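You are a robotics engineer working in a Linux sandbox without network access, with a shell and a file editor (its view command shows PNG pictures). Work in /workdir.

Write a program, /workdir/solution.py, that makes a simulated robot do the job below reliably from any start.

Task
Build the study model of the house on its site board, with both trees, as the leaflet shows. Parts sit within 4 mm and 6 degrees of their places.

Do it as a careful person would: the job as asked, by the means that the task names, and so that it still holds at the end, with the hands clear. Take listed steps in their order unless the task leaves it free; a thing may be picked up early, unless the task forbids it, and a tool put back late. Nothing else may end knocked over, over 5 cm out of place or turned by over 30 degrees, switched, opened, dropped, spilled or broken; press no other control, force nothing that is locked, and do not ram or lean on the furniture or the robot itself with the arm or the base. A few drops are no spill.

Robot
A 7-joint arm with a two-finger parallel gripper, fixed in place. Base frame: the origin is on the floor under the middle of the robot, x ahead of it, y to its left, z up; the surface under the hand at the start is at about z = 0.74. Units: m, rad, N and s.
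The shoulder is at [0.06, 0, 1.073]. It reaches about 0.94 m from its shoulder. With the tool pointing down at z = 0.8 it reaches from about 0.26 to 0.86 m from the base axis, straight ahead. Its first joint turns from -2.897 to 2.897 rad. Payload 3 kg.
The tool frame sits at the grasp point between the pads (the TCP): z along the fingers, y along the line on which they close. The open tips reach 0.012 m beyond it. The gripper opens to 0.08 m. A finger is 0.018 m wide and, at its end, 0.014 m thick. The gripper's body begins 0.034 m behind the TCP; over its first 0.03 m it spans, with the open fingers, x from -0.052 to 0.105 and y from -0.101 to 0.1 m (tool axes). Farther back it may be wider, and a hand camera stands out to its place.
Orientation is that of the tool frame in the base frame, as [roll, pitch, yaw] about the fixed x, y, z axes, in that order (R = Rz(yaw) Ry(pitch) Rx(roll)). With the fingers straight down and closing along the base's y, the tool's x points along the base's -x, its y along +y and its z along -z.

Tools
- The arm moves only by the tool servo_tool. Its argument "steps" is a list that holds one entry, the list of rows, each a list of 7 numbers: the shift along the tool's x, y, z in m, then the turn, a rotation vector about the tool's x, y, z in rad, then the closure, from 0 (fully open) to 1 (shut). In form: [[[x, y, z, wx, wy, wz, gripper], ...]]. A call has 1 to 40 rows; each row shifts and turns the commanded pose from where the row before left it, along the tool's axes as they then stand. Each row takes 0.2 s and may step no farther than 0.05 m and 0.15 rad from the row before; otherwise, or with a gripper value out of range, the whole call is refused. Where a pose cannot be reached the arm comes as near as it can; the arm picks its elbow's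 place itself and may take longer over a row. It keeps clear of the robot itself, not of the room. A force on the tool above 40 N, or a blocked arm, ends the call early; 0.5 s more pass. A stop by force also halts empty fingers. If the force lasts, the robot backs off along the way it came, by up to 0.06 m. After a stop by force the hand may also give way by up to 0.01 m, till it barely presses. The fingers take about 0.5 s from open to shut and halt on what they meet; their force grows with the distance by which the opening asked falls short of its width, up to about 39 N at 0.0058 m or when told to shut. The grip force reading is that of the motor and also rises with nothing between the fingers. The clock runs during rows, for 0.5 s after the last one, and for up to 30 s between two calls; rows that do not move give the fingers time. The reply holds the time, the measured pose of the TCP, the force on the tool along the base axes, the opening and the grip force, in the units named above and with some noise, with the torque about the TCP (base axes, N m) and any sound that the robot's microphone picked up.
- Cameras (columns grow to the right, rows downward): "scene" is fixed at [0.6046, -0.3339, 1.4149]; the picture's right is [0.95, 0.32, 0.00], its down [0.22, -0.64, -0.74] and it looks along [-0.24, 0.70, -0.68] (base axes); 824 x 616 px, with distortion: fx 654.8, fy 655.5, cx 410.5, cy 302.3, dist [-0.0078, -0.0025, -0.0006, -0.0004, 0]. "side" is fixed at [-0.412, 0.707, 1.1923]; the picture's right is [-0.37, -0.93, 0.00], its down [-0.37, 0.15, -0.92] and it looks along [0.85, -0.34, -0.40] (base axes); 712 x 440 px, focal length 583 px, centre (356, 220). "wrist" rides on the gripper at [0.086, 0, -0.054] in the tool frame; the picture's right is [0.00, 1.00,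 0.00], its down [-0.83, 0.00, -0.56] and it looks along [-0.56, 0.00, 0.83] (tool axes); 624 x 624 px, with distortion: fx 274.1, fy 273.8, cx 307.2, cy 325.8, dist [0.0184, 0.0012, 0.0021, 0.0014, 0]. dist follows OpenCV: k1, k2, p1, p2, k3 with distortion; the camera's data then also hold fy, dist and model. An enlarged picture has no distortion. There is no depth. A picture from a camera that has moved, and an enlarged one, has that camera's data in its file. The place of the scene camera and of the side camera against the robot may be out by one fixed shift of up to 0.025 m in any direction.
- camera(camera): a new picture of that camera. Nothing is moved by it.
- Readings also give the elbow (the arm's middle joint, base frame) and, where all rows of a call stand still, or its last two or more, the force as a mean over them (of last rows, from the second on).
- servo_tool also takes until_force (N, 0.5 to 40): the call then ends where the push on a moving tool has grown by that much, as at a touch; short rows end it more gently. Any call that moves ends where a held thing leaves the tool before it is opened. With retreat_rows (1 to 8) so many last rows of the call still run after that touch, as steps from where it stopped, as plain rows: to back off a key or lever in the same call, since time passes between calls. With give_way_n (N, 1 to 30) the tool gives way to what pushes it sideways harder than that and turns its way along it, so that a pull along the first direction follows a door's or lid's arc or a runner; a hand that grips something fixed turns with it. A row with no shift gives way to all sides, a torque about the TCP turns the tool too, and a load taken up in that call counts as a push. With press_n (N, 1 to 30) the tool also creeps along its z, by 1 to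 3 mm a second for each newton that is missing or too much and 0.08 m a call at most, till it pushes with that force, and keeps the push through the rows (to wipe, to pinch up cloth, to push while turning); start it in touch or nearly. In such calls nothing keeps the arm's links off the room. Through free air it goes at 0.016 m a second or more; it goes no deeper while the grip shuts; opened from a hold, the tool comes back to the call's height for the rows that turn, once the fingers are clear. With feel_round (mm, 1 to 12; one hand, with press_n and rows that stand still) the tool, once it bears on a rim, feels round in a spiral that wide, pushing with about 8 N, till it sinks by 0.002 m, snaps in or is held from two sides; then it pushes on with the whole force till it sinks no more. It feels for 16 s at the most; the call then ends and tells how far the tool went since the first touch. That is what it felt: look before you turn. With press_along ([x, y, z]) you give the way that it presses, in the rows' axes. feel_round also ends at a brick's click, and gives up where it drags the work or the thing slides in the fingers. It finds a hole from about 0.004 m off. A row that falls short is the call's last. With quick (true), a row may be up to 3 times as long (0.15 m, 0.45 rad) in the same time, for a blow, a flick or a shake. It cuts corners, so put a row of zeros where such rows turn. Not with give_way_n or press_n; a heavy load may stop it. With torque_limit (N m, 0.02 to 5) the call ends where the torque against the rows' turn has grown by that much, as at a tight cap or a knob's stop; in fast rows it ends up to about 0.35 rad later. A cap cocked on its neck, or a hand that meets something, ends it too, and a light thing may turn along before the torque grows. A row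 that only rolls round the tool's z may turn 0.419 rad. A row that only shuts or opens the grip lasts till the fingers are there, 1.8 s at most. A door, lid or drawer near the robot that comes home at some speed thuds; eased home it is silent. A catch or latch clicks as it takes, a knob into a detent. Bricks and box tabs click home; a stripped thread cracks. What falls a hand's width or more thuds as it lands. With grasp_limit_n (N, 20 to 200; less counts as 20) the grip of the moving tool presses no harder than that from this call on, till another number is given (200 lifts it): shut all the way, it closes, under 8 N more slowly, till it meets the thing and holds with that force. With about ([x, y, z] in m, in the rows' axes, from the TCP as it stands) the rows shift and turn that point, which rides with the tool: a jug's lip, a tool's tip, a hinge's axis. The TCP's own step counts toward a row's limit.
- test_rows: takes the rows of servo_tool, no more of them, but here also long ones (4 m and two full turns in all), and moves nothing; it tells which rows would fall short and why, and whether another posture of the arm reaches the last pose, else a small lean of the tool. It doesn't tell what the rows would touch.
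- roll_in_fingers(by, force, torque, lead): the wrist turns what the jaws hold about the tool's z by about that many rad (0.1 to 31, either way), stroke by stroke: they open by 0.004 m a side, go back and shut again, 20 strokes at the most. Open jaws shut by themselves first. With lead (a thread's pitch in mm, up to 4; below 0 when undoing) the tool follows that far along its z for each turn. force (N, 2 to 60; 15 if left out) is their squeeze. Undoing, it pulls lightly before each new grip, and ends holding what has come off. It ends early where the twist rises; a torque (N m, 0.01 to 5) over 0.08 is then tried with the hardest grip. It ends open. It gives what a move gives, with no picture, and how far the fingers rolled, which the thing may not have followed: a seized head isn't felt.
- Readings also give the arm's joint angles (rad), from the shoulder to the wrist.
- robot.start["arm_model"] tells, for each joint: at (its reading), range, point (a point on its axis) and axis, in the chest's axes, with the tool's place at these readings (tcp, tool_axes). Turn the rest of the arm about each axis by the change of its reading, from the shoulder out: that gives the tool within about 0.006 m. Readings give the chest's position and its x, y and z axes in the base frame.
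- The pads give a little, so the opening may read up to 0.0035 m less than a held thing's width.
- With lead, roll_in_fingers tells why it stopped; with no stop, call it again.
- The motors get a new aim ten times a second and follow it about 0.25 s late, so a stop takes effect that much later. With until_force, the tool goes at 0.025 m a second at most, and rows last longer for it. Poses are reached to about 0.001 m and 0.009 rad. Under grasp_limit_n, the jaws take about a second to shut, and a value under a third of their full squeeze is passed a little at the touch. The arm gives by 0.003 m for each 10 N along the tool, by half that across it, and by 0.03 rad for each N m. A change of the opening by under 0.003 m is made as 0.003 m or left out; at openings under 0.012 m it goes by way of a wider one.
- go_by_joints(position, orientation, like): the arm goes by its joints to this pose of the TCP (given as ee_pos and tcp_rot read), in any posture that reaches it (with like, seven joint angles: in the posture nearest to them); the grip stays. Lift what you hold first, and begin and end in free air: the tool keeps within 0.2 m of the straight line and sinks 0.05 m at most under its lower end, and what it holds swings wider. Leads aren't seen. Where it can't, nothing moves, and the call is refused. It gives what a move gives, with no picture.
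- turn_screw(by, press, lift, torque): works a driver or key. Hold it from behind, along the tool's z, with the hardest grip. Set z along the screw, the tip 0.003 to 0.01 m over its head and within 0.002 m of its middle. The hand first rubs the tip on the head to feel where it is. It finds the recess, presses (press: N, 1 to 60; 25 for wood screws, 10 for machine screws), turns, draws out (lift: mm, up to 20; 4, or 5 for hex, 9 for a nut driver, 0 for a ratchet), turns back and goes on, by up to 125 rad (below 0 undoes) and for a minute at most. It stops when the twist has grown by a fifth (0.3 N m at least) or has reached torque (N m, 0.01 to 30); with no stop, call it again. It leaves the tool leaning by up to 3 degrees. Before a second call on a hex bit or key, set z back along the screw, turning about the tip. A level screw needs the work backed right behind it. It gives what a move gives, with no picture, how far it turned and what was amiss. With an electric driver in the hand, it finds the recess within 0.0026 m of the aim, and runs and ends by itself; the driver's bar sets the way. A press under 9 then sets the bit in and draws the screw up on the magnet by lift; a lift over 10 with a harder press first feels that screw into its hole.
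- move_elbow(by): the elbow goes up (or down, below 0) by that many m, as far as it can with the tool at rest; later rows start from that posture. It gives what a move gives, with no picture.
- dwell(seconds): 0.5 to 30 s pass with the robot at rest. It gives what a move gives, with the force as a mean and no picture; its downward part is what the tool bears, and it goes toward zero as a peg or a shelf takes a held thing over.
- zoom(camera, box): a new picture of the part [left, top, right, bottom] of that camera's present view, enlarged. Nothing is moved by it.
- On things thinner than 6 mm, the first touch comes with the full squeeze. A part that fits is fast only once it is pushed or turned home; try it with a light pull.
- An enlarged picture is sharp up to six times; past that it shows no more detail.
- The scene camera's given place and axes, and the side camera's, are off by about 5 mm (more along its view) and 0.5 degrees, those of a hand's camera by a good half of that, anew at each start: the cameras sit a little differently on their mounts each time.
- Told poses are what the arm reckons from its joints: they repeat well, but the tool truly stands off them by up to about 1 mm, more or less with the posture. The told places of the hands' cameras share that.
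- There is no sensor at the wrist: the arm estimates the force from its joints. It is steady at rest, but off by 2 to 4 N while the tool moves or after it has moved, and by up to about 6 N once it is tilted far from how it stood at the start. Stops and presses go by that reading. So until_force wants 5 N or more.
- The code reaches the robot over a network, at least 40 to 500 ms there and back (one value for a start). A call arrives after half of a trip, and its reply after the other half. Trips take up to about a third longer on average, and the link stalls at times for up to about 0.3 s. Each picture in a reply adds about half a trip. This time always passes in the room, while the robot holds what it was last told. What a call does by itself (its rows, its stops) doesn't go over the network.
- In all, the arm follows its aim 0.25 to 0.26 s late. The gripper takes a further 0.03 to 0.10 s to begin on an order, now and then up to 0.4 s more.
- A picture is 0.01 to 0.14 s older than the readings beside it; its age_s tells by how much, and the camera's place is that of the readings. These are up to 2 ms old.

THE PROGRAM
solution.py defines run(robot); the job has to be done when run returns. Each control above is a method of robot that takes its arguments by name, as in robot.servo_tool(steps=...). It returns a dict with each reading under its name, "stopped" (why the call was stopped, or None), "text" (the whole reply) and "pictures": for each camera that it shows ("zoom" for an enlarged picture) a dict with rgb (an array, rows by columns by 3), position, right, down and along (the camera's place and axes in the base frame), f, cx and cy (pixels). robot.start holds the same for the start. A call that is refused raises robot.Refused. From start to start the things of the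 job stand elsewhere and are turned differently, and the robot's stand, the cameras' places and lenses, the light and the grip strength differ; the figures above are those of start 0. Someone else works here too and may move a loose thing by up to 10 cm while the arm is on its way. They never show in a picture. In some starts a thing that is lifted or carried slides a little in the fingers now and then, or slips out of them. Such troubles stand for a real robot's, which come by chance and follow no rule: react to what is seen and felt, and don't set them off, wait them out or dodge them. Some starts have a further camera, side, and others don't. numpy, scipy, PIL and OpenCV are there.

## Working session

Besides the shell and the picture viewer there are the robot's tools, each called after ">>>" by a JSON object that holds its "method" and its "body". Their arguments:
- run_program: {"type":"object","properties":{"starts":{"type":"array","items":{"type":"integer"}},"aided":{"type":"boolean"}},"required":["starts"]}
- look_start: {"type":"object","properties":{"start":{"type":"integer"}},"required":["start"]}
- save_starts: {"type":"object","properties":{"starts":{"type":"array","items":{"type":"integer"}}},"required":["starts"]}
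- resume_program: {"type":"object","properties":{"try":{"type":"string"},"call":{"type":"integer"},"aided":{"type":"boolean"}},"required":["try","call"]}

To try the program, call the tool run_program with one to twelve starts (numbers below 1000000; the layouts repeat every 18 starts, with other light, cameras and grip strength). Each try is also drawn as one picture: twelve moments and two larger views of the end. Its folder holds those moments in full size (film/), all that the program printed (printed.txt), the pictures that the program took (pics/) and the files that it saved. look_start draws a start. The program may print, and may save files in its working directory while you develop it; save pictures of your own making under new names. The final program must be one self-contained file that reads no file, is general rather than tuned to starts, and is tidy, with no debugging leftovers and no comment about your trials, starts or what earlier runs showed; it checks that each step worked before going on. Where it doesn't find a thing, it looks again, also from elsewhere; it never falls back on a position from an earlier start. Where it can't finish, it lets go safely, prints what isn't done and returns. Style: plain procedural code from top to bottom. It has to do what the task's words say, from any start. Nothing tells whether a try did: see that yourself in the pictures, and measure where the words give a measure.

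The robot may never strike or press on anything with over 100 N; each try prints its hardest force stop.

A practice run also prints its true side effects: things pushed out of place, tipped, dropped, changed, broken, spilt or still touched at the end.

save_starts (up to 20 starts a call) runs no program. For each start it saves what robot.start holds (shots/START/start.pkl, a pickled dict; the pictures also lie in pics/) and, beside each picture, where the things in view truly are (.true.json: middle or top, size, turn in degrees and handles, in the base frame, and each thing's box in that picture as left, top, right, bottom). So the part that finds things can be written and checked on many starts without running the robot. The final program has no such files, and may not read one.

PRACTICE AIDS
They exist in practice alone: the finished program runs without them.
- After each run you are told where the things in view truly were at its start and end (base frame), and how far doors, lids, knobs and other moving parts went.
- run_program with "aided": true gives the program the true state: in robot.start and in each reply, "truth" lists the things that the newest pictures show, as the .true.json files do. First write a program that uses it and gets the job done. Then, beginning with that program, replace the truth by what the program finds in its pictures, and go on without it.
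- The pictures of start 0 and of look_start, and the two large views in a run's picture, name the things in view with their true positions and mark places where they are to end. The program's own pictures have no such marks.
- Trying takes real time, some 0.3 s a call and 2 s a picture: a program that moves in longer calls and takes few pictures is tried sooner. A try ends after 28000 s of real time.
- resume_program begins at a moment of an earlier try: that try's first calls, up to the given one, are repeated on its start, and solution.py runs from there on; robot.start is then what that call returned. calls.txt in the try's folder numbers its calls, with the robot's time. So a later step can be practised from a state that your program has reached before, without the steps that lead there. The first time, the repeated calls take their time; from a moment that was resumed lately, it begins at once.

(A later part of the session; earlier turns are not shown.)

```bash
cd /workdir; wc -l src/*.py; cat src/i_job.py
```

```text
    95 src/a_math.py
   130 src/b_shape.py
    86 src/c_kit.py
   183 src/d_fit.py
   213 src/e_arm.py
   296 src/f_see.py
   235 src/g_find.py
   218 src/h_hold.py
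   516 src/i_job.py
  1972 total


# ---------------------------------------------------------------- keeping track of the things

def placed(job):
    return [thing for thing in job["things"] if thing["step"] is not None]


def planned_pose(job, number):
    """Where the leaflet puts the part of a step."""
    _, x, y, z, yaw, _ = STEPS[number]
    return where(job["board"]) @ shift(x * MM, y * MM, z * MM) @ turn(z=np.radians(yaw))


def reach_of(kind):
    return SHAPES[kind]["bounds"][1, :2].max()


def nearest_twin(kind, T, other):
    return max(twins(kind, T), key=lambda twin: np.sum(twin[:3, :3] * other[:3, :3]))


def seat_pose(job, number):
    """Where the part of a step fits best, as the parts that take it truly stand."""
    T = planned_pose(job, number)
    points, planned, true = apply(T, SHAPES[STEPS[number][0]]["points"]), [], []
    for support in placed(job):
        if support["step"] in STEPS[number][5]:
            nominal = nearest_twin(support["kind"], planned_pose(job, support["step"]), where(support))
            local = apply(inv(nominal), points)
            local = local[inside(SHAPES[support["kind"]], local, 1.5 * MM)]
            planned += list(apply(nominal, local) @ [1, 1j, 0])
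            true += list(apply(where(support), local) @ [1, 1j, 0])
    if not planned:
        return T
    before, after = np.mean(planned), np.mean(true)
    angle = np.angle(np.vdot(planned - before, true - after))
    return shift(after.real, after.imag) @ turn(z=angle) @ shift(-before.real, -before.imag) @ T


def track_board(job, views):
    """Follows a small shift of the board, if the views clearly show one."""
    board, before = job["board"], where(job["board"])
    score, seen = agreement(best_views(views, board, known(job), 3), board, known(job))
    if seen > 0.1 and score < 0.8:
        set_pose(board, best_of([(score + 0.1, before), try_pose(job, board, views, before, ON_A_TOP, 7)])[1])
        note(job, "board review", score, to_six(inv(before) @ where(board)) * 1000)  #dbg


def review(job, views, things):
    """Checks that the things still are where they were, and looks for those that are gone."""
    track_board(job, views)
    for thing in things:
        score, seen = agreement(best_views(views, thing, known(job), 1), thing, known(job))
        if seen > 0.2 and score < 0.45:
            double, thing["found"] = new_thing(thing["kind"]), False
            set_pose(double, where(thing))
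            thing["found"] = follow(job, double, views) and apart(thing["kind"], where(double), where(thing)) < 5 * MM
            if not thing["found"]:
                note(job, "REVIEW", thing["kind"], score, seen)  #dbg
                dump(job, "review", views)  #dbg
                thing["step"] = None
                follow(job, thing, views) or find(job, thing, views)


def loose(job):
    return [thing for thing in known(job) if thing["step"] is None and thing is not job["held"]]


def over_board(job, thing):
    """Tells whether a part was last seen on or over the site board."""
    local = apply(inv(where(job["board"])) @ where(thing), SHAPES[thing["kind"]]["points"])
    return thing["kind"] in PARTS and inside(SHAPES["site board"], local * [1, 1, 0], 1 * MM).any()


def sits_in_place(job, part, number):
    """Looks closely whether a part sits where a step wants it. If so, it rides on the board from now on."""
    board, kind, seat = job["board"], part["kind"], seat_pose(job, number)
    set_pose(part, seat, (0.3 * MM, 0.3 * MM, 0, 0, 0, 0.3 * MM / reach_of(kind)), board["chain"], seat)
    points = np.vstack([around(part, 0.01), seat[:3, 3] + 0.07 * ring(8)])
    views = look(job, "wrist", points) + fixed_views(job, points, ["scene"])
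    set_pose(board, where(board))
    others = [thing for thing in known(job) if thing is not job["held"]] + [part]
    dump(job, "confirm", views, number=number)  #dbg
    fit(views, [part, board] + placed(job), [part["link"], board["link"]] + view_links(views), others, (2, 1.0))
    score = agreement(views, part, others)[0]
    rival = new_thing(part["kind"])
    others = [thing for thing in others if thing is not part]
    set_pose(rival, where(part), ANYHOW)
    fit(views, [rival], [rival["link"]], others, (7, 4, 2.5, 1.5))
    askew = ((around(rival, 0) - around(part, 0))[:, 2].max() > 3.2 * MM or apart(kind, where(rival), seat) > 8 * MM)
    askew = askew and agreement(views, rival, others)[0] > score + 0.04
    note(job, "confirm", number, score, "rival", agreement(views, rival, others)[0], apart(part["kind"], where(rival), seat) * 1000, to_six(inv(planned_pose(job, number)) @ where(part))[[0, 1, 5]] * 1000)  #dbg
    return score > 0.55 and not askew and apart(part["kind"], where(part), seat) < 2.5 * MM


def look_round(job, middle, radius):
    """Views a patch of the table from all sides."""
    bearing, distance = to_polar(job, shift(*middle))[:2]
    rim, views = [*middle[:2], job["table"] + 0.03] + radius * ring(8), []
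    for roll in (1.4, 0.0, -1.6, -3.1):
        views += look_down_from(job, bearing + 0.05 * np.sin(roll) / distance, distance - 0.05 * np.cos(roll), roll,
                                points=rim)
    return views + fixed_views(job, rim)


def search_patch(job, thing, guesses, middle, radius=None):
    """Looks for a thing, however it may lie, in a patch of the table. Tells whether it was found.

    What shows in a wide patch has to be borne out by a close look, which is one without a radius.
    """
    kind, wide, thing["found"] = thing["kind"], radius is not None, False
    radius = radius or 0.05 + 1.4 * SHAPES[kind]["radius"]
    views = look_round(job, middle, radius)
    track_board(job, views)
    dump(job, "lost", views, kind=kind, middle=middle, radius=radius, guesses=guesses)  #dbg
    guesses = guesses + search_freely(job, kind, views, middle, radius) + rack_places(job, kind)
    if wide and (best_fit(job, thing, views, guesses, ANYHOW, 0.55) or find(job, thing, views)):
        if not search_patch(job, thing, [where(thing)], centre_of(thing)):
            job["refuted"].append((kind, where(thing)))
    elif not wide and best_fit(job, thing, views, guesses, ANYHOW, 0.7, 250):
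        review(job, views, [other for other in known(job) if other is not thing])
    return thing["found"]


def look_for(job, thing):
    """Looks for a thing: first round its last place, then all along the table.

    Both ends of a plain wall look alike; its foot is taken to be the lower one, or the one nearer to where it was.
    """
    kind, bearing = thing["kind"], to_polar(job, where(job["board"]))[0]
    last = [where(thing)] if thing["chain"] else []
    seats = [seat_pose(job, number) for number in open_steps(job)[:1] if PARTS[number] == kind]
    patches = [(centre_of(thing), radius) for radius in (None, 0.22) if last]
    patches += [(from_polar(job, bearing + offset, 0.55, 0, 0)[:3, 3], 0.3) for offset in (0.0, -0.6, 0.6)]
    require(any(search_patch(job, thing, last + seats, *patch) for patch in 2 * patches), f"a {kind} was not found")
    if kind in PLAIN and last:
        ends = [where(thing), where(thing) @ lookalikes(kind)[0]]
        set_pose(thing, min(ends, key=lambda T: norm(T[:2, 3] - last[0][:2, 3]) + 2 * T[2, 3]))


# ---------------------------------------------------------------- taking and carrying

def fit_grip(job, views, slides):
    """Fits the held part as it last sat in the fingers and as if it had slid in the given ways.

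    It is left as it last sat. Returns how well that fits, how well the best slide fits, and the part's pose after it.
    """
    part, pads = job["held"], job["hand_link"]["T"] @ shift(z=5.5 * MM)
    cameras = view_links(view for view in views if view["name"] != "wrist")
    trials = [(slide, LOOSELY_HELD, (6, 4, 2, 1.2)) for slide in slides]
    results = []
    for slide, sigma, reaches in trials + [(np.eye(4), sigma, (2.5, 1.2)) for sigma in (LOOSELY_HELD, FIRMLY_HELD)]:
        for one in cameras:
            one.update(link(np.eye(4), (2 * MM, 2 * MM, 0, 0, 0, 0)))
        set_pose(part, pads @ slide @ shift(z=-5.5 * MM) @ part["in hand"], sigma, [job["hand_link"]], pads)
        fit(views, [part], [part["link"]] + cameras, known(job), reaches)
        results.append((agreement(views, part, known(job))[0], where(part)))
    note(job, "grip", np.array([r[0] for r in results[::-1]]), to_six(inv(job["hand_link"]["T"]) @ where(part) @ part["nominal"]) * 1000, "best", to_six(inv(job["hand_link"]["T"]) @ max(results[:-1], key=lambda result: result[0])[1] @ part["nominal"])[::2] * 1000, true_slide(job))  #dbg
    return results[-1][0], *best_of(results[:-1])


def check_grip(job, views):
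    """Tells whether the held part sits in the fingers as it did."""
    part = job["held"]
    firm, slid, T = fit_grip(job, views, [shift(z=2 * MM)])
    if firm < 0.45 or (slid > firm + part["doubt"] and apart(part["kind"], T, where(part)) > 1 * MM):
        note(job, "SLID?", firm, slid)  #dbg
        dump(job, "slid", views)  #dbg
        part.update(steady=False, doubt=part["doubt"] + 0.05)
    return part["steady"]


def inspect_grip(job):
    """Shows the held part to the cameras before the bare table, and learns anew how it sits in the fingers."""
    part = job["held"]
    rise(job)
    here = to_polar(job, raised(job, shift(z=job["table"] - job["aim"][2, 3]) @ job["aim"]))
    middle = to_polar(job, where(job["board"]))[0]
    tools = np.array([from_polar(job, middle + bearing, distance, here[2], roll, *here[4:]) for bearing, distance, roll in
                      itertools.product(np.linspace(-0.7, 0.7, 8), (0.4, 0.52, 0.64), spaced(*job["rolls"], 0.6))])
    costs = awkwardness(job, tools, part["width"]) + ramp(inland(job["top"], tools[:, :3, 3]), 0.15, 0.05)
    for k in np.flatnonzero(np.isfinite(costs)):
        costs[k] += blindness(job, tools[k], True) + 0.5 * norm(tools[k, :2, 3] - job["hand"][:2, 3])
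    require(any(travel(job, tools[k]) for k in np.argsort(costs)[:5]), "the part can't be shown to the cameras")
    views = look(job, "wrist", around(part, 0.025)) + fixed_views(job, around(part, 0.025))
    dump(job, "inspect", views)  #dbg
    slides = [shift(z=drop) @ turn(y=swing) for drop in (0, 5 * MM) for swing in (0, 0.15, -0.15, 0.35, -0.35, 0.6, -0.6)]
    _, score, T = fit_grip(job, views, slides)
    require(score > 0.5, f"the {part['kind']} is not seen in the fingers")
    part.update({"in hand": inv(job["hand_link"]["T"]) @ T, "steady": True})
    set_pose(part, T, FIRMLY_HELD, [job["hand_link"]], job["hand"])


def pick_up(job, part, hold):
    """Takes the part by the hold and lifts it."""
    kind, before, width = part["kind"], where(part), hold["width"]
    set_fingers(job, width + PLAY)
    ready = before @ hold["grip"] @ shift(z=-0.035)
    require(travel(job, raised(job, ready)), f"the {kind} is out of reach")
    review(job, look(job, "wrist") + fixed_views(job, names=["scene"]), loose(job))
    require(part["found"] and apart(kind, where(part), before) < 5 * MM, f"the {kind} has been moved")
    require(np.isfinite(crowding(obstacles(job, [part]), np.zeros((0, 3)), before @ hold["grip"], width)),
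            f"something has been put next to the {kind}")
    move(job, [ready], 0.02)
    views = look(job, "wrist", around(part, 0.01))
    dump(job, "ready", views)  #dbg
    if not follow(job, part, views):
        job["refuted"].append((kind, before))
    require(part["found"] and apart(kind, where(part), before) < 5 * MM, f"the {kind} is not where it was seen")
    rest = nearest_twin(kind, where(part), before)
    tool = rest @ hold["grip"]
    part["found"] = False
    job["in vain"].append(tool)
    move(job, [tool @ shift(z=-0.025), tool], until_force=10)
    set_fingers(job, width, width - 3 * MM, 0.0)
    note(job, "closed", job["reading"]["opening"] * 1000, job["reading"]["gripper_force"], job["reading"]["contact_force"], to_six(inv(tool) @ job["hand"]) * 1000)  #dbg
    require(abs(job["reading"]["opening"] - width + 1 * MM) < 3.5 * MM, f"the fingers missed the {kind}")
    job["in vain"].pop()
    centred = from_six(to_six(inv(job["hand"]) @ tool) * [1, 0, 1, 0, 1, 0])
    part.update({"in hand": centred @ inv(hold["grip"]), "width": width, "steady": kind not in ("tree", "column"),
                 "found": True, "doubt": 0.1, "stood aside": False})
    part["nominal"] = inv(part["in hand"])  #dbg
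    job["held"] = part
    set_pose(part, job["hand"] @ part["in hand"], FIRMLY_HELD, [job["hand_link"]], job["hand"])
    move(job, [shift(z=0.014) @ job["aim"]], 0.005)
    move(job, [raised(job, tool)], 0.025)


def carry_over(job, targets):
    """Carries the held part over one of the target poses, and makes sure how it is held. Returns that pose."""
    part = job["held"]
    for _ in range(5):
        if not part["steady"]:
            inspect_grip(job)
        hold = choose_hold(job, part, targets)
        require(hold and travel(job, raised(job, hold["target"] @ hold["grip"])), "the part can't be carried as it is held")
        if check_grip(job, look(job, "wrist", around(part, 0.012))):
            return hold["target"]
    raise RuntimeError(f"the {part['kind']} keeps sliding in the fingers")


# ---------------------------------------------------------------- putting down

def held_pose(job):
    """The held part's pose as the arm reckons it."""
    return job["hand"] @ inv(job["hand_link"]["T"]) @ where(job["held"])


def tool_for(job, T):
    """The tool pose that puts the held part at a pose."""
    return T @ inv(held_pose(job)) @ job["hand"]


def gauge(job, number):
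    """Measures the held part against its seat. Returns the seat as the arm reckons it, or None after a slide."""
    part, board = job["held"], job["board"]
    seat = seat_pose(job, number)
    corners = solid(SHAPES[part["kind"]]["bounds"])["corners"]
    points = np.vstack([around(part, 0.01), apply(seat, corners), seat[:3, 3] + 0.07 * ring(8)])
    views = look(job, "wrist", points)
    if not check_grip(job, views):
        return None
    views += fixed_views(job, np.vstack([points, points * [1, 1, 0] + job["table"] * UP]))
    set_pose(board, where(board))
    dump(job, "gauge", views, number=number)  #dbg
    free = [part["link"], board["link"]] + view_links(views)
    for support in placed(job):
        if support["step"] in STEPS[number][5]:
            sway = 0.006 * STEPS[support["step"]][3] * MM
            set_pose(support, where(support), (sway, sway, 0, 0, 0, sway / reach_of(support["kind"])), board["chain"])
            free.append(support["link"])
    fit(views, [part, board] + placed(job), free, known(job), (2.5, 1.5, 1, 1))
    seat = nearest_twin(part["kind"], seat_pose(job, number), where(part))
    note(job, "gauge", to_six(inv(seat) @ where(part)) * 1000, "board", to_six(inv(board["link"]["prior"]) @ board["link"]["T"])[[0, 1, 5]] * 1000, np.array([agreement([v], t, known(job))[0] for t in (part, board) for v in views]))  #dbg
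    board["found"] = agreement(views, board, known(job))[0] > 0.5
    require(board["found"], "the site board has been moved")
    return job["hand"] @ inv(job["hand_link"]["T"]) @ seat


def misses(job, seat):
    """How far the held part's foot is from standing over the seat: along the arm's two level axes, and by its turn."""
    T = held_pose(job)
    return np.r_[job["axes"] @ (T[:3, 3] - seat[:3, 3]), rotvec(T @ inv(seat))[2] * reach_of(job["held"]["kind"])]


def settle(job, seat):
    """Lines the held part up over the seat.

    The arm does not follow changes under a millimetre, so each axis that is out goes away and comes back anew.
    """
    reach = reach_of(job["held"]["kind"])
    for count in range(25):
        miss = misses(job, seat)
        out = np.abs(miss) > (0.12 + 0.004 * count) * MM
        if not out.any():
            break
        away = np.random.uniform(0.7, 1.3, 3) * np.sign(miss) * [3 * MM, 3 * MM, 0.025]
        foot = shift(*held_pose(job)[:3, 3])
        away, back = (shift(*step[:2] @ job["axes"]) @ foot @ turn(z=step[2]) @ inv(foot) @ job["aim"]
                      for step in (-away * out, -0.4 * miss / [1, 1, reach] * out))
        move(job, [away, away, back, back], free_air=False)
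    note(job, "settle", count, misses(job, seat) * 1000)  #dbg


def line_up(job, number, offset):
    """Brings the held part just over its seat, measuring and correcting. Returns the seat, or None after a slide."""
    kind = job["held"]["kind"]
    seat = nearest_twin(kind, seat_pose(job, number), held_pose(job))
    for _ in range(3):
        move(job, [tool_for(job, shift(z=HOVER) @ seat)], 0.015)
        seat = gauge(job, number)
        if seat is None:
            return None
        if apart(kind, held_pose(job), shift(z=HOVER) @ seat) < 2 * MM:
            break
    settle(job, seat @ offset)
    return seat


def lower(job, seat):
    """Lowers the held part in short steps until it bears on something. Tells whether that is at the seat's height."""
    start, top = job["aim"], job["hand"][:3, 3]
    depth = held_pose(job)[2, 3] - seat[2, 3]
    trace = []  #dbg
    for drop in np.linspace(min(depth, 4 * MM), depth + 2 * MM, 2 + int(abs(depth) / (2.8 * MM))):
        move(job, [shift(z=-drop) @ start], 1.3 * MM, free_air=False)
        went = top - job["hand"][:3, 3]
        trace.append("%.1f:%.1f,%.1f,%.1f F%.0f" % (drop * 1000, *went * 1000, job["reading"]["contact_force"][2]))  #dbg
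        if drop - went[2] > 1.6 * MM or (drop < 5 * MM and norm(went[:2]) > 0.75 * MM):
            break
    note(job, "lower" if went[2] > depth - 1.5 * MM else "BLOCKED", depth * 1000, "left", (depth - went[2]) * 1000, *trace)  #dbg
    return went[2] > depth - 1.5 * MM


def release(job):
    """Opens the fingers where the held part rests, and draws the hand back."""
    move(job, [shift(z=job["hand"][2, 3] - job["aim"][2, 3] - 0.5 * MM) @ job["aim"]], free_air=False)
    width = job["held"]["width"]
    let_go(job)
    set_fingers(job, width + PLAY)
    move(job, [job["aim"] @ shift(z=-0.035)], 0.01)


def put_in(job, number):
    """Fits the held part into its seat and lets it go. With each try, the aim goes on round a widening spiral."""
    part = job["held"]
    kind = part["kind"]
    for count in range(10):
        spread = 0.26 * MM * np.sqrt(max(count - 1, 0))
        offset = shift(*spread * ring(1, 0.382 * count)[0]) @ turn(z=0.5 * spread * np.sin(1.7 * count) / reach_of(kind))
        carry_over(job, twins(kind, seat_pose(job, number)))
        seat = line_up(job, number, offset)
        if seat is None:
            continue
        above = job["aim"]
        if lower(job, seat) and sits_in_place(job, new_thing(kind), number):
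            release(job)
            part["found"] = sits_in_place(job, part, number)
            require(part["found"], f"the {kind} does not sit in its place")
            part["step"] = number
            return
        part["steady"] = False
        move(job, [shift(z=2 * MM) @ above], 0.005)
    raise RuntimeError(f"the {kind} does not go in")


def set_aside(job, targets):
    """Puts the held part down on the table in one of the poses."""
    part = job["held"]
    spot = carry_over(job, targets)
    move(job, [tool_for(job, shift(z=0.03) @ spot)], 0.02)
    move(job, [tool_for(job, shift(z=4 * MM) @ spot)], until_force=10)
    require(lower(job, spot) or lower(job, spot), f"the {part['kind']} does not come down on the table")
    release(job)
    set_pose(part, spot)
    require(follow(job, part, look(job, "wrist", around(part, 0.01))), f"the {part['kind']} did not stay put")
    part["stood aside"] = spot[2, 2] > 0.9


# ---------------------------------------------------------------- the job

def push(job, start, middle, end):
    """Makes a stroke with the shut fingertips, and backs off."""
    note(job, "NUDGE", start[:3, 3] * 1000, end[:3, 3] * 1000, to_polar(job, start))  #dbg
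    ready = start @ shift(z=-0.035)
    job["in vain"].append(middle)
    set_fingers(job, 0.0)
    require(travel(job, raised(job, ready)), "the part is out of reach")
    move(job, [ready, start, end], until_force=10)
    move(job, [shift(*(start - end)[:3, 3] / 4) @ end])


def move_aside(job, part):
    """Takes a part to a bare stretch of the table, if there is a hold for that. Tells whether there was."""
    spots = free_spots(job, part)
    hold = choose_hold(job, part, spots)
    if hold:
        note(job, "ASIDE", part["kind"])  #dbg
        part["step"] = None
        pick_up(job, part, hold)
        set_aside(job, spots)
    return hold is not None


def make_room(job, part):
    """Where no good hold takes a part to its seat: sets it aside, or a neighbour that is in the way, or pushes it."""
    if move_aside(job, part):
        return
    others = [thing for thing in known(job) if thing is not part and thing["kind"] in PARTS
              and not overlaps(job, thing, shift(z=8 * MM) @ where(thing), 0.01)]
    bounds, spots = solid(SHAPES[part["kind"]]["bounds"]), free_spots(job, part)
    others.sort(key=lambda thing: gap(apply(where(thing), SHAPES[thing["kind"]]["points"]), bounds, where(part), 0.2))
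    groups = [group for count in (1, 2, 3) for group in itertools.combinations(others[:5], count)]
    groups.sort(key=lambda group: sum(thing["step"] is not None for thing in group))
    for group in groups:
        if choose_hold(job, part, spots, group) and any(move_aside(job, thing) for thing in group):
            return
    stroke = choose_push(job, part)
    for group in () if stroke else groups:
        if choose_push(job, part, group) and any(move_aside(job, thing) for thing in group):
            return
    part["found"] = False
    job["refuted"].append((part["kind"], where(part)))
    require(stroke, f"the hand finds no hold on the {part['kind']}")
    push(job, *stroke)


def put_down_by_touch(job):
    """Lays the held part on a bare stretch of the table, however it may sit in the fingers."""
    bearing, distance = to_polar(job, bare_places(job, 1)[0])[:2]
    low = from_polar(job, bearing, distance, job["table"] + 0.014, to_polar(job, job["hand"])[3])
    require(travel(job, shift(z=0.03) @ raised(job, low)), "the part can't be put down")
    attempt(job, move, [low], until_force=7)
    if job["held"]:
        release(job)


def free_hand(job):
    """Ends whatever was broken off, so that the hand is empty and clear."""
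    if not job["held"] and job["closure"] == 1:
        set_fingers(job, job["reading"]["opening"] + PLAY)
    rise(job)
    if job["held"]:
        attempt(job, set_aside, free_spots(job, job["held"]))
        rise(job)
    if job["held"]:
        put_down_by_touch(job)
        rise(job)


def work_on(job, number):
    """Takes the next action toward a step of the leaflet."""
    kind = STEPS[number][0]
    free_hand(job)
    if wound_up(job):
        stand_back(job)
    spare = [thing for thing in job["things"] if thing["kind"] == kind and thing["step"] is None]
    for thing in [job["board"]] + spare + [thing for thing in job["things"] if over_board(job, thing)]:
        if not thing["found"]:
            look_for(job, thing)
    for part in spare:
        if apart(kind, where(part), seat_pose(job, number)) < 2.5 * MM:
            set_pose(part, seat_pose(job, number), base=job["board"]["chain"])
            part["step"] = number
            return
    seats = [(PARTS[later], planned_pose(job, later)) for later in open_steps(job)]
    strays = [thing for thing in loose(job) if over_board(job, thing)
              and all(apart(kind, where(thing), T) > 4 * MM for kind, T in seats[1:] if kind == thing["kind"])]
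    for part in strays or spare:
        hold = part["kind"] == kind and len(strays) < 2 and choose_hold(job, part, twins(kind, seat_pose(job, number)))
        if hold and (hold["cost"] < POOR_HOLD or part["stood aside"]):
            pick_up(job, part, hold)
            put_in(job, number)
            return
    make_room(job, max(strays or spare[:1], key=lambda thing: around(thing, 0)[:, 2].mean()))


def open_steps(job):
    return sorted(set(range(len(STEPS))) - {thing["step"] for thing in placed(job)})


def look_over(job):
    """Looks at the finished house from all sides. A part that is out of place opens its step again."""
    free_hand(job)
    review(job, look_round(job, centre_of(job["board"]), 0.2), [job["board"]] + placed(job))


def attempt(job, action, *arguments, **options):
    """Runs an action, and notes why if it is broken off. Tells whether it ran to its end."""
    try:
        action(job, *arguments, **options)
    except (RuntimeError, job["robot"].Refused) as trouble:
        job["trouble"] = trouble
        note(job, "SETBACK", trouble)  #dbg
        return False
    return True


def run(robot):
    job = new_job(robot)
    if attempt(job, survey) or attempt(job, survey):
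        actions = [0] * len(STEPS)
        while open_steps(job) and max(actions) < 18:
            number = open_steps(job)[0]
            actions[number] += 1
            note(job, "=== step", number, STEPS[number][0], actions[number])  #dbg
            attempt(job, work_on, number)
            if not open_steps(job):
                attempt(job, look_over)
            if time.time() - T0 > 4500: break  #dbg
        attempt(job, free_hand)
        attempt(job, stand_back)
        print("actions", actions, "time", round(time.time() - T0), "pics", job["count"])  #dbg
    if open_steps(job):
        print(f"Gave up: {job['trouble']}. Not done: {', '.join(PARTS[number] for number in open_steps(job))}.")
```

```bash
cd /workdir; cat src/h_hold.py src/c_kit.py
```

```text
# ---------------------------------------------------------------- choosing a hold

def face_holds(shape, axis, low, high, swings):
    """The holds on one pair of parallel faces, which only the soft pads may touch: the tool's poses and their costs."""
    runs = [[(low + high) / 2] if k == axis else spaced(*shape["bounds"][:, k], MM) for k in range(3)]
    points = np.array(list(itertools.product(*runs)))

    def sides(margin):
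        across = np.eye(3)[axis] * ((high - low) / 2 + margin)
        return inside(shape, points + across).astype(int) + inside(shape, points - across)

    points = points[sides(-2 * MM) > 0]
    jutting = sides(0.2 * MM) > 0
    faces = (sides(-0.2 * MM) == 2) & ~jutting
    centre = np.where(np.arange(3) == axis, (low + high) / 2, shape["centre"])
    tools, shares = [], []
    for frame in pose(np.roll(np.eye(3), 1 - axis, axis=1), centre) @ swings:
        x, _, z = apply(inv(frame), points).T
        for side in np.arange(-12, 13) * max(2 * MM, np.abs(x).max() / 12):
            deepest = (z - 15.7 * MM * jutting)[np.abs(x - side) < 10 * MM].min(initial=1) + 1.5 * MM
            on_pad = z[faces & (np.abs(x - side) < 8 * MM)]
            for depth in deepest - np.array([0, 2, 4, 6]) * MM:
                share = np.sum(on_pad < depth + 11.5 * MM) / PAD_AREA
                if share > 0.14:
                    tools.append(frame @ shift(side, 0, depth))
                    shares.append(share)
    tools, shares = np.reshape(tools, (-1, 4, 4)), np.array(shares)
    lever = norm(tools[:, :3, 3] - shape["centre"], axis=1) + norm(tools[:, :2, 3] - shape["centre"][:2], axis=1)
    return tools, 0.3 / shares - 1.7 * shares + lever / 0.08 - 0.7 * np.log(1 + faces.sum())


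@functools.lru_cache(maxsize=None)
def holds(kind):
    """All ways to hold a part: the tool's poses in the part's frame, the widths, and how poor each hold is."""
    shape, found = SHAPES[kind], []
    swings = np.array([turn(y=k * PI / 24) @ turn(z=flip) for k in range(48) for flip in (0, PI)])
    for height, radius in shape["balls"]:
        tools = np.concatenate([twin @ swings @ shift(z=-5.5 * MM) for twin in twins(kind, shift(z=height))])
        found.append((tools, np.full(len(tools), 2 * radius), np.zeros(len(tools))))
    boxes = [*shape["boxes"], shape["bounds"]] if len(shape["boxes"]) else []
    for axis, low, high in sorted({(axis, *box[:, axis].round(5)) for box in boxes for axis in range(3)}):
        if high - low < WIDEST - PLAY:
            tools, costs = face_holds(shape, axis, low, high, swings)
            found.append((tools, np.full(len(tools), high - low), costs))
    tools, widths, costs = (np.concatenate(column) for column in zip(*found))
    return tools, widths, costs - costs.min()


def ramp(value, easy, limit):
    """A cost that grows from 0 at the easy value to 1 at the limit, and is infinite beyond."""
    share = np.maximum((value - easy) / (limit - easy), 0)
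    return np.where(share > 1, np.inf, share ** 2)


def awkwardness(job, tools, widths):
    """How badly each of many tool poses suits the arm.

    That is infinite out of reach, where the hand meets the table, and where the wrist leans out into the room.
    It is high where the hand has already been in vain.
    """
    polar = to_polar(job, tools)
    flange = tools[:, :3, 3] - 0.212 * tools[:, :3, 2] - job["shoulder"]
    along = (flange * tools[:, :3, 2]).sum(1)
    stretch = np.hypot(along, norm(np.cross(flange, tools[:, :3, 2]), axis=1) - 0.088)
    spare_roll = np.ptp(job["rolls"]) / 2 - np.abs(polar[:, 3] - job["rolls"].mean())
    lean = np.arccos(np.clip(-tools[:, 2, 2], -1, 1))
    room = inland(np.vstack([job["top"], job["shoulder"][:2]]), tools[:, :3, 3] - 0.3 * tools[:, :3, 2])
    lowest = (tools[:, 2, 3] + (tools[:, 2, :3] @ hand_shape(0.0)["corners"].T).min(1)
              - np.abs(tools[:, 2, 1]) * (widths + PLAY) / 2)
    tried = sum(norm((tools - T) * [1, 1, 1, 40], axis=(1, 2)) < 0.5 for T in job["in vain"])
    return (3 * tried + 3 * lean + ramp(lean, 0.5, 1.1) + ramp(stretch, 0.66, 0.715) + ramp(stretch, 0.22, 0.14)
            + ramp(spare_roll, 0.5, 0.1) + np.where(lean > 0.4, ramp(room, 0.05, -0.03), 0)
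            + np.where(lowest < job["table"] + (-MM if job["held"] else 1.5 * MM), np.inf, 0))


def crowding(points, own_points, tool, width):
    """How near the hand comes to other things when it stands round a part; infinite where it would touch."""
    hand = hand_shape(round(width + PLAY, 3))
    if gap(own_points, hand, tool, 2 * MM) < 1.5 * MM:
        return np.inf
    return 2 * float(ramp(gap(points, hand, tool, 10 * MM), 10 * MM, 1.2 * MM))


def blindness(job, tool, backdrop):
    """How much of the held part the cameras would not see in this tool pose, or not see before the bare table."""
    part = job["held"]
    points = apply(tool @ inv(job["hand_link"]["T"]) @ where(part), SHAPES[part["kind"]]["skin"][::7, :3])
    solids = [(SHAPES[thing["kind"]], where(thing), 4 * MM * backdrop) for thing in known(job) if thing is not part]
    solids.append((hand_shape(round(part["width"], 3)), tool, 0))
    shares = []
    for camera in [tool @ job["mount"]["T"]] + [job["fixed"][name]["T"] for name in job["trusted"]]:
        eye = camera[:3, 3]
        ends = eye + (points - eye) * np.clip((job["table"] - eye[2]) / (points[:, 2:] - eye[2]), 1, 5 if backdrop else 1)
        aside = abs(unit(eye - tool[:3, 3]) @ tool[:3, 1])
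        shares.append((1 - hidden(eye, ends, solids).mean()) * (min(1, 0.1 + 2 * aside) if backdrop and shares else 1))
    return 1.7 - shares[0] - 0.7 * max(shares[1:], default=0)


def prospects(job, kind, targets):
    """For each target pose, how awkward the further moves between them would be until the part stands upright."""
    values = np.array([0.0 if T[2, 2] > 0.9 else 99.0 for T in targets])
    if values.any():
        grips, widths, costs = holds(kind)
        table = np.array([awkwardness(dict(job, held=None), T @ grips, widths) for T in targets])
        for _ in range(3):
            values = np.minimum(values, 2 + (table + costs + (table + values[:, None]).min(0)).min(1))
    return values


def choose_hold(job, part, targets, without=()):
    """The best hold by which the part gets to one of the target poses: its grip, width and target, or None."""
    T, own = where(part), SHAPES[part["kind"]]["points"][:0 if job["held"] else None]
    if job["held"]:
        grips, widths, costs = (inv(T) @ job["hand_link"]["T"])[None], np.array([part["width"]]), np.zeros(1)
    else:
        grips, widths, costs = holds(part["kind"])
        costs = costs + awkwardness(job, T @ grips, widths)
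        grips, widths, costs = (column[np.isfinite(costs)] for column in (grips, widths, costs))
    totals = np.array([costs + awkwardness(job, target @ grips, widths) + later
                       for target, later in zip(targets, prospects(job, part["kind"], targets))])
    points = obstacles(job, [part, *without])
    near = [points[norm(points[:, :2] - place[:2, 3], axis=1) < 0.3] for place in [*targets, T]]
    taken, put = {0} if job["held"] else set(), set()
    for _ in range(4000 if totals.size else 0):
        t, g = np.unravel_index(totals.argmin(), totals.shape)
        start, end = T @ grips[g], targets[t] @ grips[g]
        if not np.isfinite(totals[t, g]):
            break
        if g not in taken:
            taken.add(g)
            totals[:, g] += crowding(near[-1], apply(T, own), start, widths[g])
        elif (t, g) not in put:
            put.add((t, g))
            totals[t, g] += crowding(near[t], apply(targets[t], own), end, widths[g])
            totals[t, g] += blindness(job, shift(z=HOVER) @ end, False) if job["held"] else 0
        else:
            alike = np.einsum("nij,ij->n", grips[:, :3, :3], grips[g, :3, :3]) > 2.99
            way = [] if job["held"] else route(job, job["aim"], start) + [shift(z=0.1) @ start]
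            if way and not in_reach(job, way):
                totals[:, alike] = np.inf
            elif not in_reach(job, way + route(job, way[-1] if way else job["aim"], end)):
                totals[t, alike] = np.inf
            else:
                note(job, "hold", part["kind"], len(taken), len(put), totals[t, g], "at", grips[g][:3, 3] * 1000, "w", widths[g] * 1000, "pick", to_polar(job, start)[[1, 3, 4, 5]], "put", to_polar(job, end)[[1, 3, 4, 5]])  #dbg
                return {"grip": grips[g], "width": widths[g], "target": targets[t], "cost": totals[t, g]}
    note(job, "NO HOLD", part["kind"], totals.shape, len(taken), len(put))  #dbg
    return None


def choose_push(job, part, without=()):
    """The best stroke by which the shut fingertips push the part toward more room.

    Returns the tool's poses at its start, abreast of the part's centre and at its end, or None.
    """
    T, hand, strokes = where(part), hand_shape(0.0), []
    own, centre, points = apply(T, SHAPES[part["kind"]]["points"]), centre_of(part), obstacles(job, [part, *without])
    heights = np.arange(own[:, 2].min() + 3 * MM, own[:, 2].max(), 3 * MM)
    beside = KDTree(points[points[:, 2] > heights[0]])
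    stances = np.array([shift(0, side * MM, height) @ turn(z=k * PI / 2) @ turn(y=PI + lean) @ shift(z=-12 * MM)
                        for side in (-12, -6, 0, 6, 12) for height in heights
                        for k in range(4) for lean in (0, 0.4, -0.4)])
    for way in STROKE * ring(48):
        if not any(overlaps(job, part, shift(*share * way) @ T) for share in (0.25, 0.5, 0.75, 1)):
            room = np.minimum(beside.query(own + way)[0], 0.04).mean() + min(inland(job["top"], centre + way), 0.1)
            tools = shift(*centre[:2]) @ turn(z=np.arctan2(way[1], way[0])) @ stances
            costs = awkwardness(job, tools, 0.0) + (tools[:, 2, 3] + np.abs(stances[:, 1, 3]) - 3 * room) / 0.01
            strokes += [(cost, tool, way) for cost, tool in zip(costs, tools) if np.isfinite(cost)]
    for _, tool, way in sorted(strokes, key=lambda stroke: stroke[0]):
        if gap(own, hand, shift(z=2 * MM) @ tool) > 0 or gap(points, hand, tool) < 1.2 * MM:
            continue
        start = tool
        while gap(own, hand, start) < 3 * MM:
            start = shift(*-way / 20) @ start
        if (all(gap(points, hand, shift(*share * way) @ start) > 1.2 * MM for share in (0, 0.33, 0.67, 1))
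                and in_reach(job, route(job, job["aim"], start) + [shift(*way) @ start])):
            return start, tool, shift(*way) @ start
    return None


def bare_places(job, count):
    """The middles of the widest bare stretches of the table that are in easy reach."""
    cell, chosen = 0.01, []
    corner, bare = top_grid(job, cell)
    cells = ((obstacles(job, [job["held"]])[:, :2] - corner) / cell).astype(int)
    bare[tuple(cells[np.all((cells >= 0) & (cells < bare.shape), axis=1)].T)] = 0
    places = np.argwhere(bare) * cell + corner
    room = cv2.distanceTransform(bare, cv2.DIST_L2, 5)[bare > 0] * cell
    strain = np.maximum(np.abs(norm(places - job["shoulder"][:2], axis=1) - 0.5) - 0.15, 0)
    worth = np.minimum(room, 0.13) - 0.3 * strain
    for _ in range(count):
        chosen.append(shift(*places[worth.argmax()], job["table"]))
        worth[norm(places - chosen[-1][:2, 3], axis=1) < 0.1] = -1
    return chosen


def free_spots(job, part):
    """Poses on the table in which the part can be set aside."""
    points, bounds = obstacles(job, [part]), solid(SHAPES[part["kind"]]["bounds"])
    spots = [place @ turn(z=k * PI / 4) @ rest
             for place, k, rest in itertools.product(bare_places(job, 4), range(8), rests_of(part["kind"]))]
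    return [T for T in spots if inland(job["top"], apply(T, bounds["corners"])).min() > 0 and gap(points, bounds, T) > 0.02]


def rests_of(kind):
    """The ways in which a part rests safely on a level top, with its centre over the origin."""
    shape, rests = SHAPES[kind], []
    tips = [turn(x=k * PI / 2) for k in range(4)] + [turn(y=PI / 2), turn(y=-PI / 2)]
    for height, radius in shape["balls"]:
        tips = [np.eye(4)] + twins(kind, turn(x=np.arccos((radius - shape["rods"][0, 2]) / height)))[::3]
    for tip in tips @ shift(*-shape["centre"]):
        points = apply(tip, shape["points"])
        depth = -points[:, 2].min()
        sole = points[points[:, 2] < MM - depth, :2]
        if len(shape["balls"]) or min(*sole.max(0), *-sole.min(0)) > 0.05 * depth:
            rests.append(shift(z=depth) @ tip)
    return rests


# ---------------------------------------------------------------- the kit and the leaflet's steps

# Colours as (log red/green, log blue/green, log brightness) against the board's, each with its spread.
COLOURS = {
    "board": (0.0, 0.0, -0.05, 0.04, 0.05, 0.3),
    "rack": (0.035, 0.0, -0.35, 0.04, 0.05, 0.3),
    "pine": (-0.025, 0.0, -0.08, 0.045, 0.06, 0.33),
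    "beam": (0.2, -0.065, -0.6, 0.06, 0.065, 0.35),
    "red": (0.5, 0.03, -0.65, 0.11, 0.06, 0.35),
    "blue": (-0.41, 0.315, -0.18, 0.09, 0.05, 0.3),
    "white": (-0.085, 0.165, 0.03, 0.035, 0.045, 0.27),
    "grey": (-0.115, 0.215, -0.13, 0.03, 0.035, 0.22),
    "dark": (-0.155, 0.245, -0.8, 0.035, 0.035, 0.2),
    "leaf": (-0.41, -0.26, -0.48, 0.06, 0.08, 0.33),
    "table": (-0.34, 0.1, -0.66, 0.065, 0.045, 0.35),
}
TABLE = list(COLOURS).index("table")
TO_HUES = np.array([[1, 0, 1 / 3], [-1, -1, 1 / 3], [0, 1, 1 / 3]], np.float32)
SHAPES = {
    "site board": make_shape(
        ["board"], [(0, 0, 280, 190, 0, 18)],
        cuts=[(-100, 42, 12.6, 48.6, 8, 18), (-36, 60, 80.6, 12.6, 8, 18), (42, 13.5, 48.6, 12.6, 8, 18),
              (-45, 26, 12.6, 12.6, 8, 18), (56, 56, 12.6, 12.6, 8, 18), (26, -72, 12.6, 12.6, 8, 18),
              (58, -72, 12.6, 12.6, 8, 18), (-21, -40, 66.6, 26.6, 8, 18)],
        holes=[(113, 30, 5.3, 8, 18), (-110, -60, 5.3, 8, 18)], paint=[(106.5, -45, 43, 70, 18.05)], step=3),
    "leaflet": make_shape(["white"], [(0, 148, 425, 296, 0, 3)], bevel=0.1, step=6),
    "wall rack": make_shape(
        ["rack"], [(0, 0, 170, 190, 0, 16)], step=3,
        cuts=[(0, 70, 81.6, 13.6, 6, 16)] + [(x, y, 49.6, 13.6, 6, 16) for x in (-42, 42) for y in (0, -70)]),
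    "column rack": make_shape(
        ["rack"], [(0, 0, 110, 160, 0, 16)], step=3, holes=[(x, 58, 5.4, 6, 16) for x in (-33, 33)],
        cuts=[(x, y, 13.6, 13.6, 6, 16) for x in (-25, 25) for y in (-60, -5)]),
    "red wall": make_shape(["red"], [(0, 0, 48, 12, 0, 64)], bevel=0.8, symmetry=2),
    "blue wall": make_shape(["blue"], [(0, 0, 48, 12, 0, 64)], bevel=0.8, symmetry=2),
    "window wall": make_shape(
        ["white"], [(0, 0, 80, 12, 0, 64)], cuts=[(x, 0, 20, 12.01, 28, 50) for x in (-18, 18)], bevel=0.8, symmetry=2),
    "notched wall": make_shape(
        ["white"], [(0, 0, 48, 12, 0, 52)], bevel=0.8, symmetry=2,
        cuts=[(0, 0, 16, 12.01, 17, 36)] + [(x, 0, 10.6, 12.01, 47, 52.01) for x in (-15, 15)]),
    "column": make_shape(["pine"], [(0, 0, 12, 12, 0, 64)], rods=[(0, 0, 2.85, 64, 72.7)], bevel=1.0, symmetry=4),
    "staircase": make_shape(
        ["pine"], [(-29 + 8 * k, 0, 8, 26, 0, 17 + 8.5 * k) for k in range(7)] + [(28, 0, 10, 26, 0, 76.2)], bevel=0.7),
    "long slab": make_shape(
        ["grey"], [(0, 0, 180, 56, 0, 12)], cuts=[(x, 0, 12.6, 48.6, 5, 12) for x in (-65, 45)],
        holes=[(-25, -16, 3.3, -0.01, 12), (76, 14, 3.3, -0.01, 12)], bevel=0.85),
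    "terrace slab": make_shape(
        ["grey"], [(0, 0, 56, 98, 0, 12)], holes=[(x, -36, 3.3, -0.01, 12) for x in (-16, 16)], bevel=0.85),
    "beam": make_shape(
        ["beam"], [(0, 0, 144, 10, 0, 16)], cuts=[(x, 0, 12.6, 10.01, -0.01, 4) for x in (-55, 55)],
        bevel=0.85, symmetry=2),
    "roof": make_shape(
        ["dark", "blue"], [(0, 0, 96.2, 18.8, 0, 11), (0, 0, 156, 56, 11, 20), (0, 0, 50, 22, 20, 33.5)], symmetry=2),
    "tree": make_shape(["pine", "leaf"], rods=[(0, 0, 5, 0, 50)], balls=[(58, 18)], bevel=0.8, symmetry=24),
}
PLAIN = ("red wall", "blue wall")
FURNISHINGS = ("leaflet", "wall rack", "column rack")
LEAFLET_LEAN = np.radians(60.6)

# The places that the racks offer: the rack, what it holds, x and y in mm.
RACK_SLOTS = ([("wall rack", "wall", x, y) for x, y in ((0, 70), (-42, 0), (42, 0), (-42, -70), (42, -70))]
              + [("column rack", "column", x, y) for x in (-25, 25) for y in (-60, -5)])
RACK_FLOOR = 6 * MM

# The leaflet: each part, its foot on the board (mm), its turn (degrees) and the earlier steps that it fits into.
STEPS = [
    ("blue wall", 42, 13.5, 8, 0, ()),
    ("red wall", -100, 42, 8, 90, ()),
    ("window wall", -36, 60, 8, 0, ()),
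    ("column", -45, 26, 8, 0, ()),
    ("column", 56, 56, 8, 0, ()),
    ("column", 26, -72, 8, 0, ()),
    ("column", 58, -72, 8, 0, ()),
    ("staircase", -21, -40, 8, 0, ()),
    ("long slab", -20, 42, 72, 0, (3, 4)),
    ("terrace slab", 42, -36, 72, 0, (5, 6)),
    ("notched wall", -85, 42, 77, 90, (8,)),
    ("notched wall", 25, 42, 77, 90, (8,)),
    ("beam", -30, 27, 120, 0, (10, 11)),
    ("beam", -30, 57, 120, 0, (10, 11)),
    ("roof", -30, 42, 125, 0, (12, 13)),
    ("tree", 113, 30, 8, 0, ()),
    ("tree", -110, -60, 8, 0, ()),
]
PARTS = [step[0] for step in STEPS]
```

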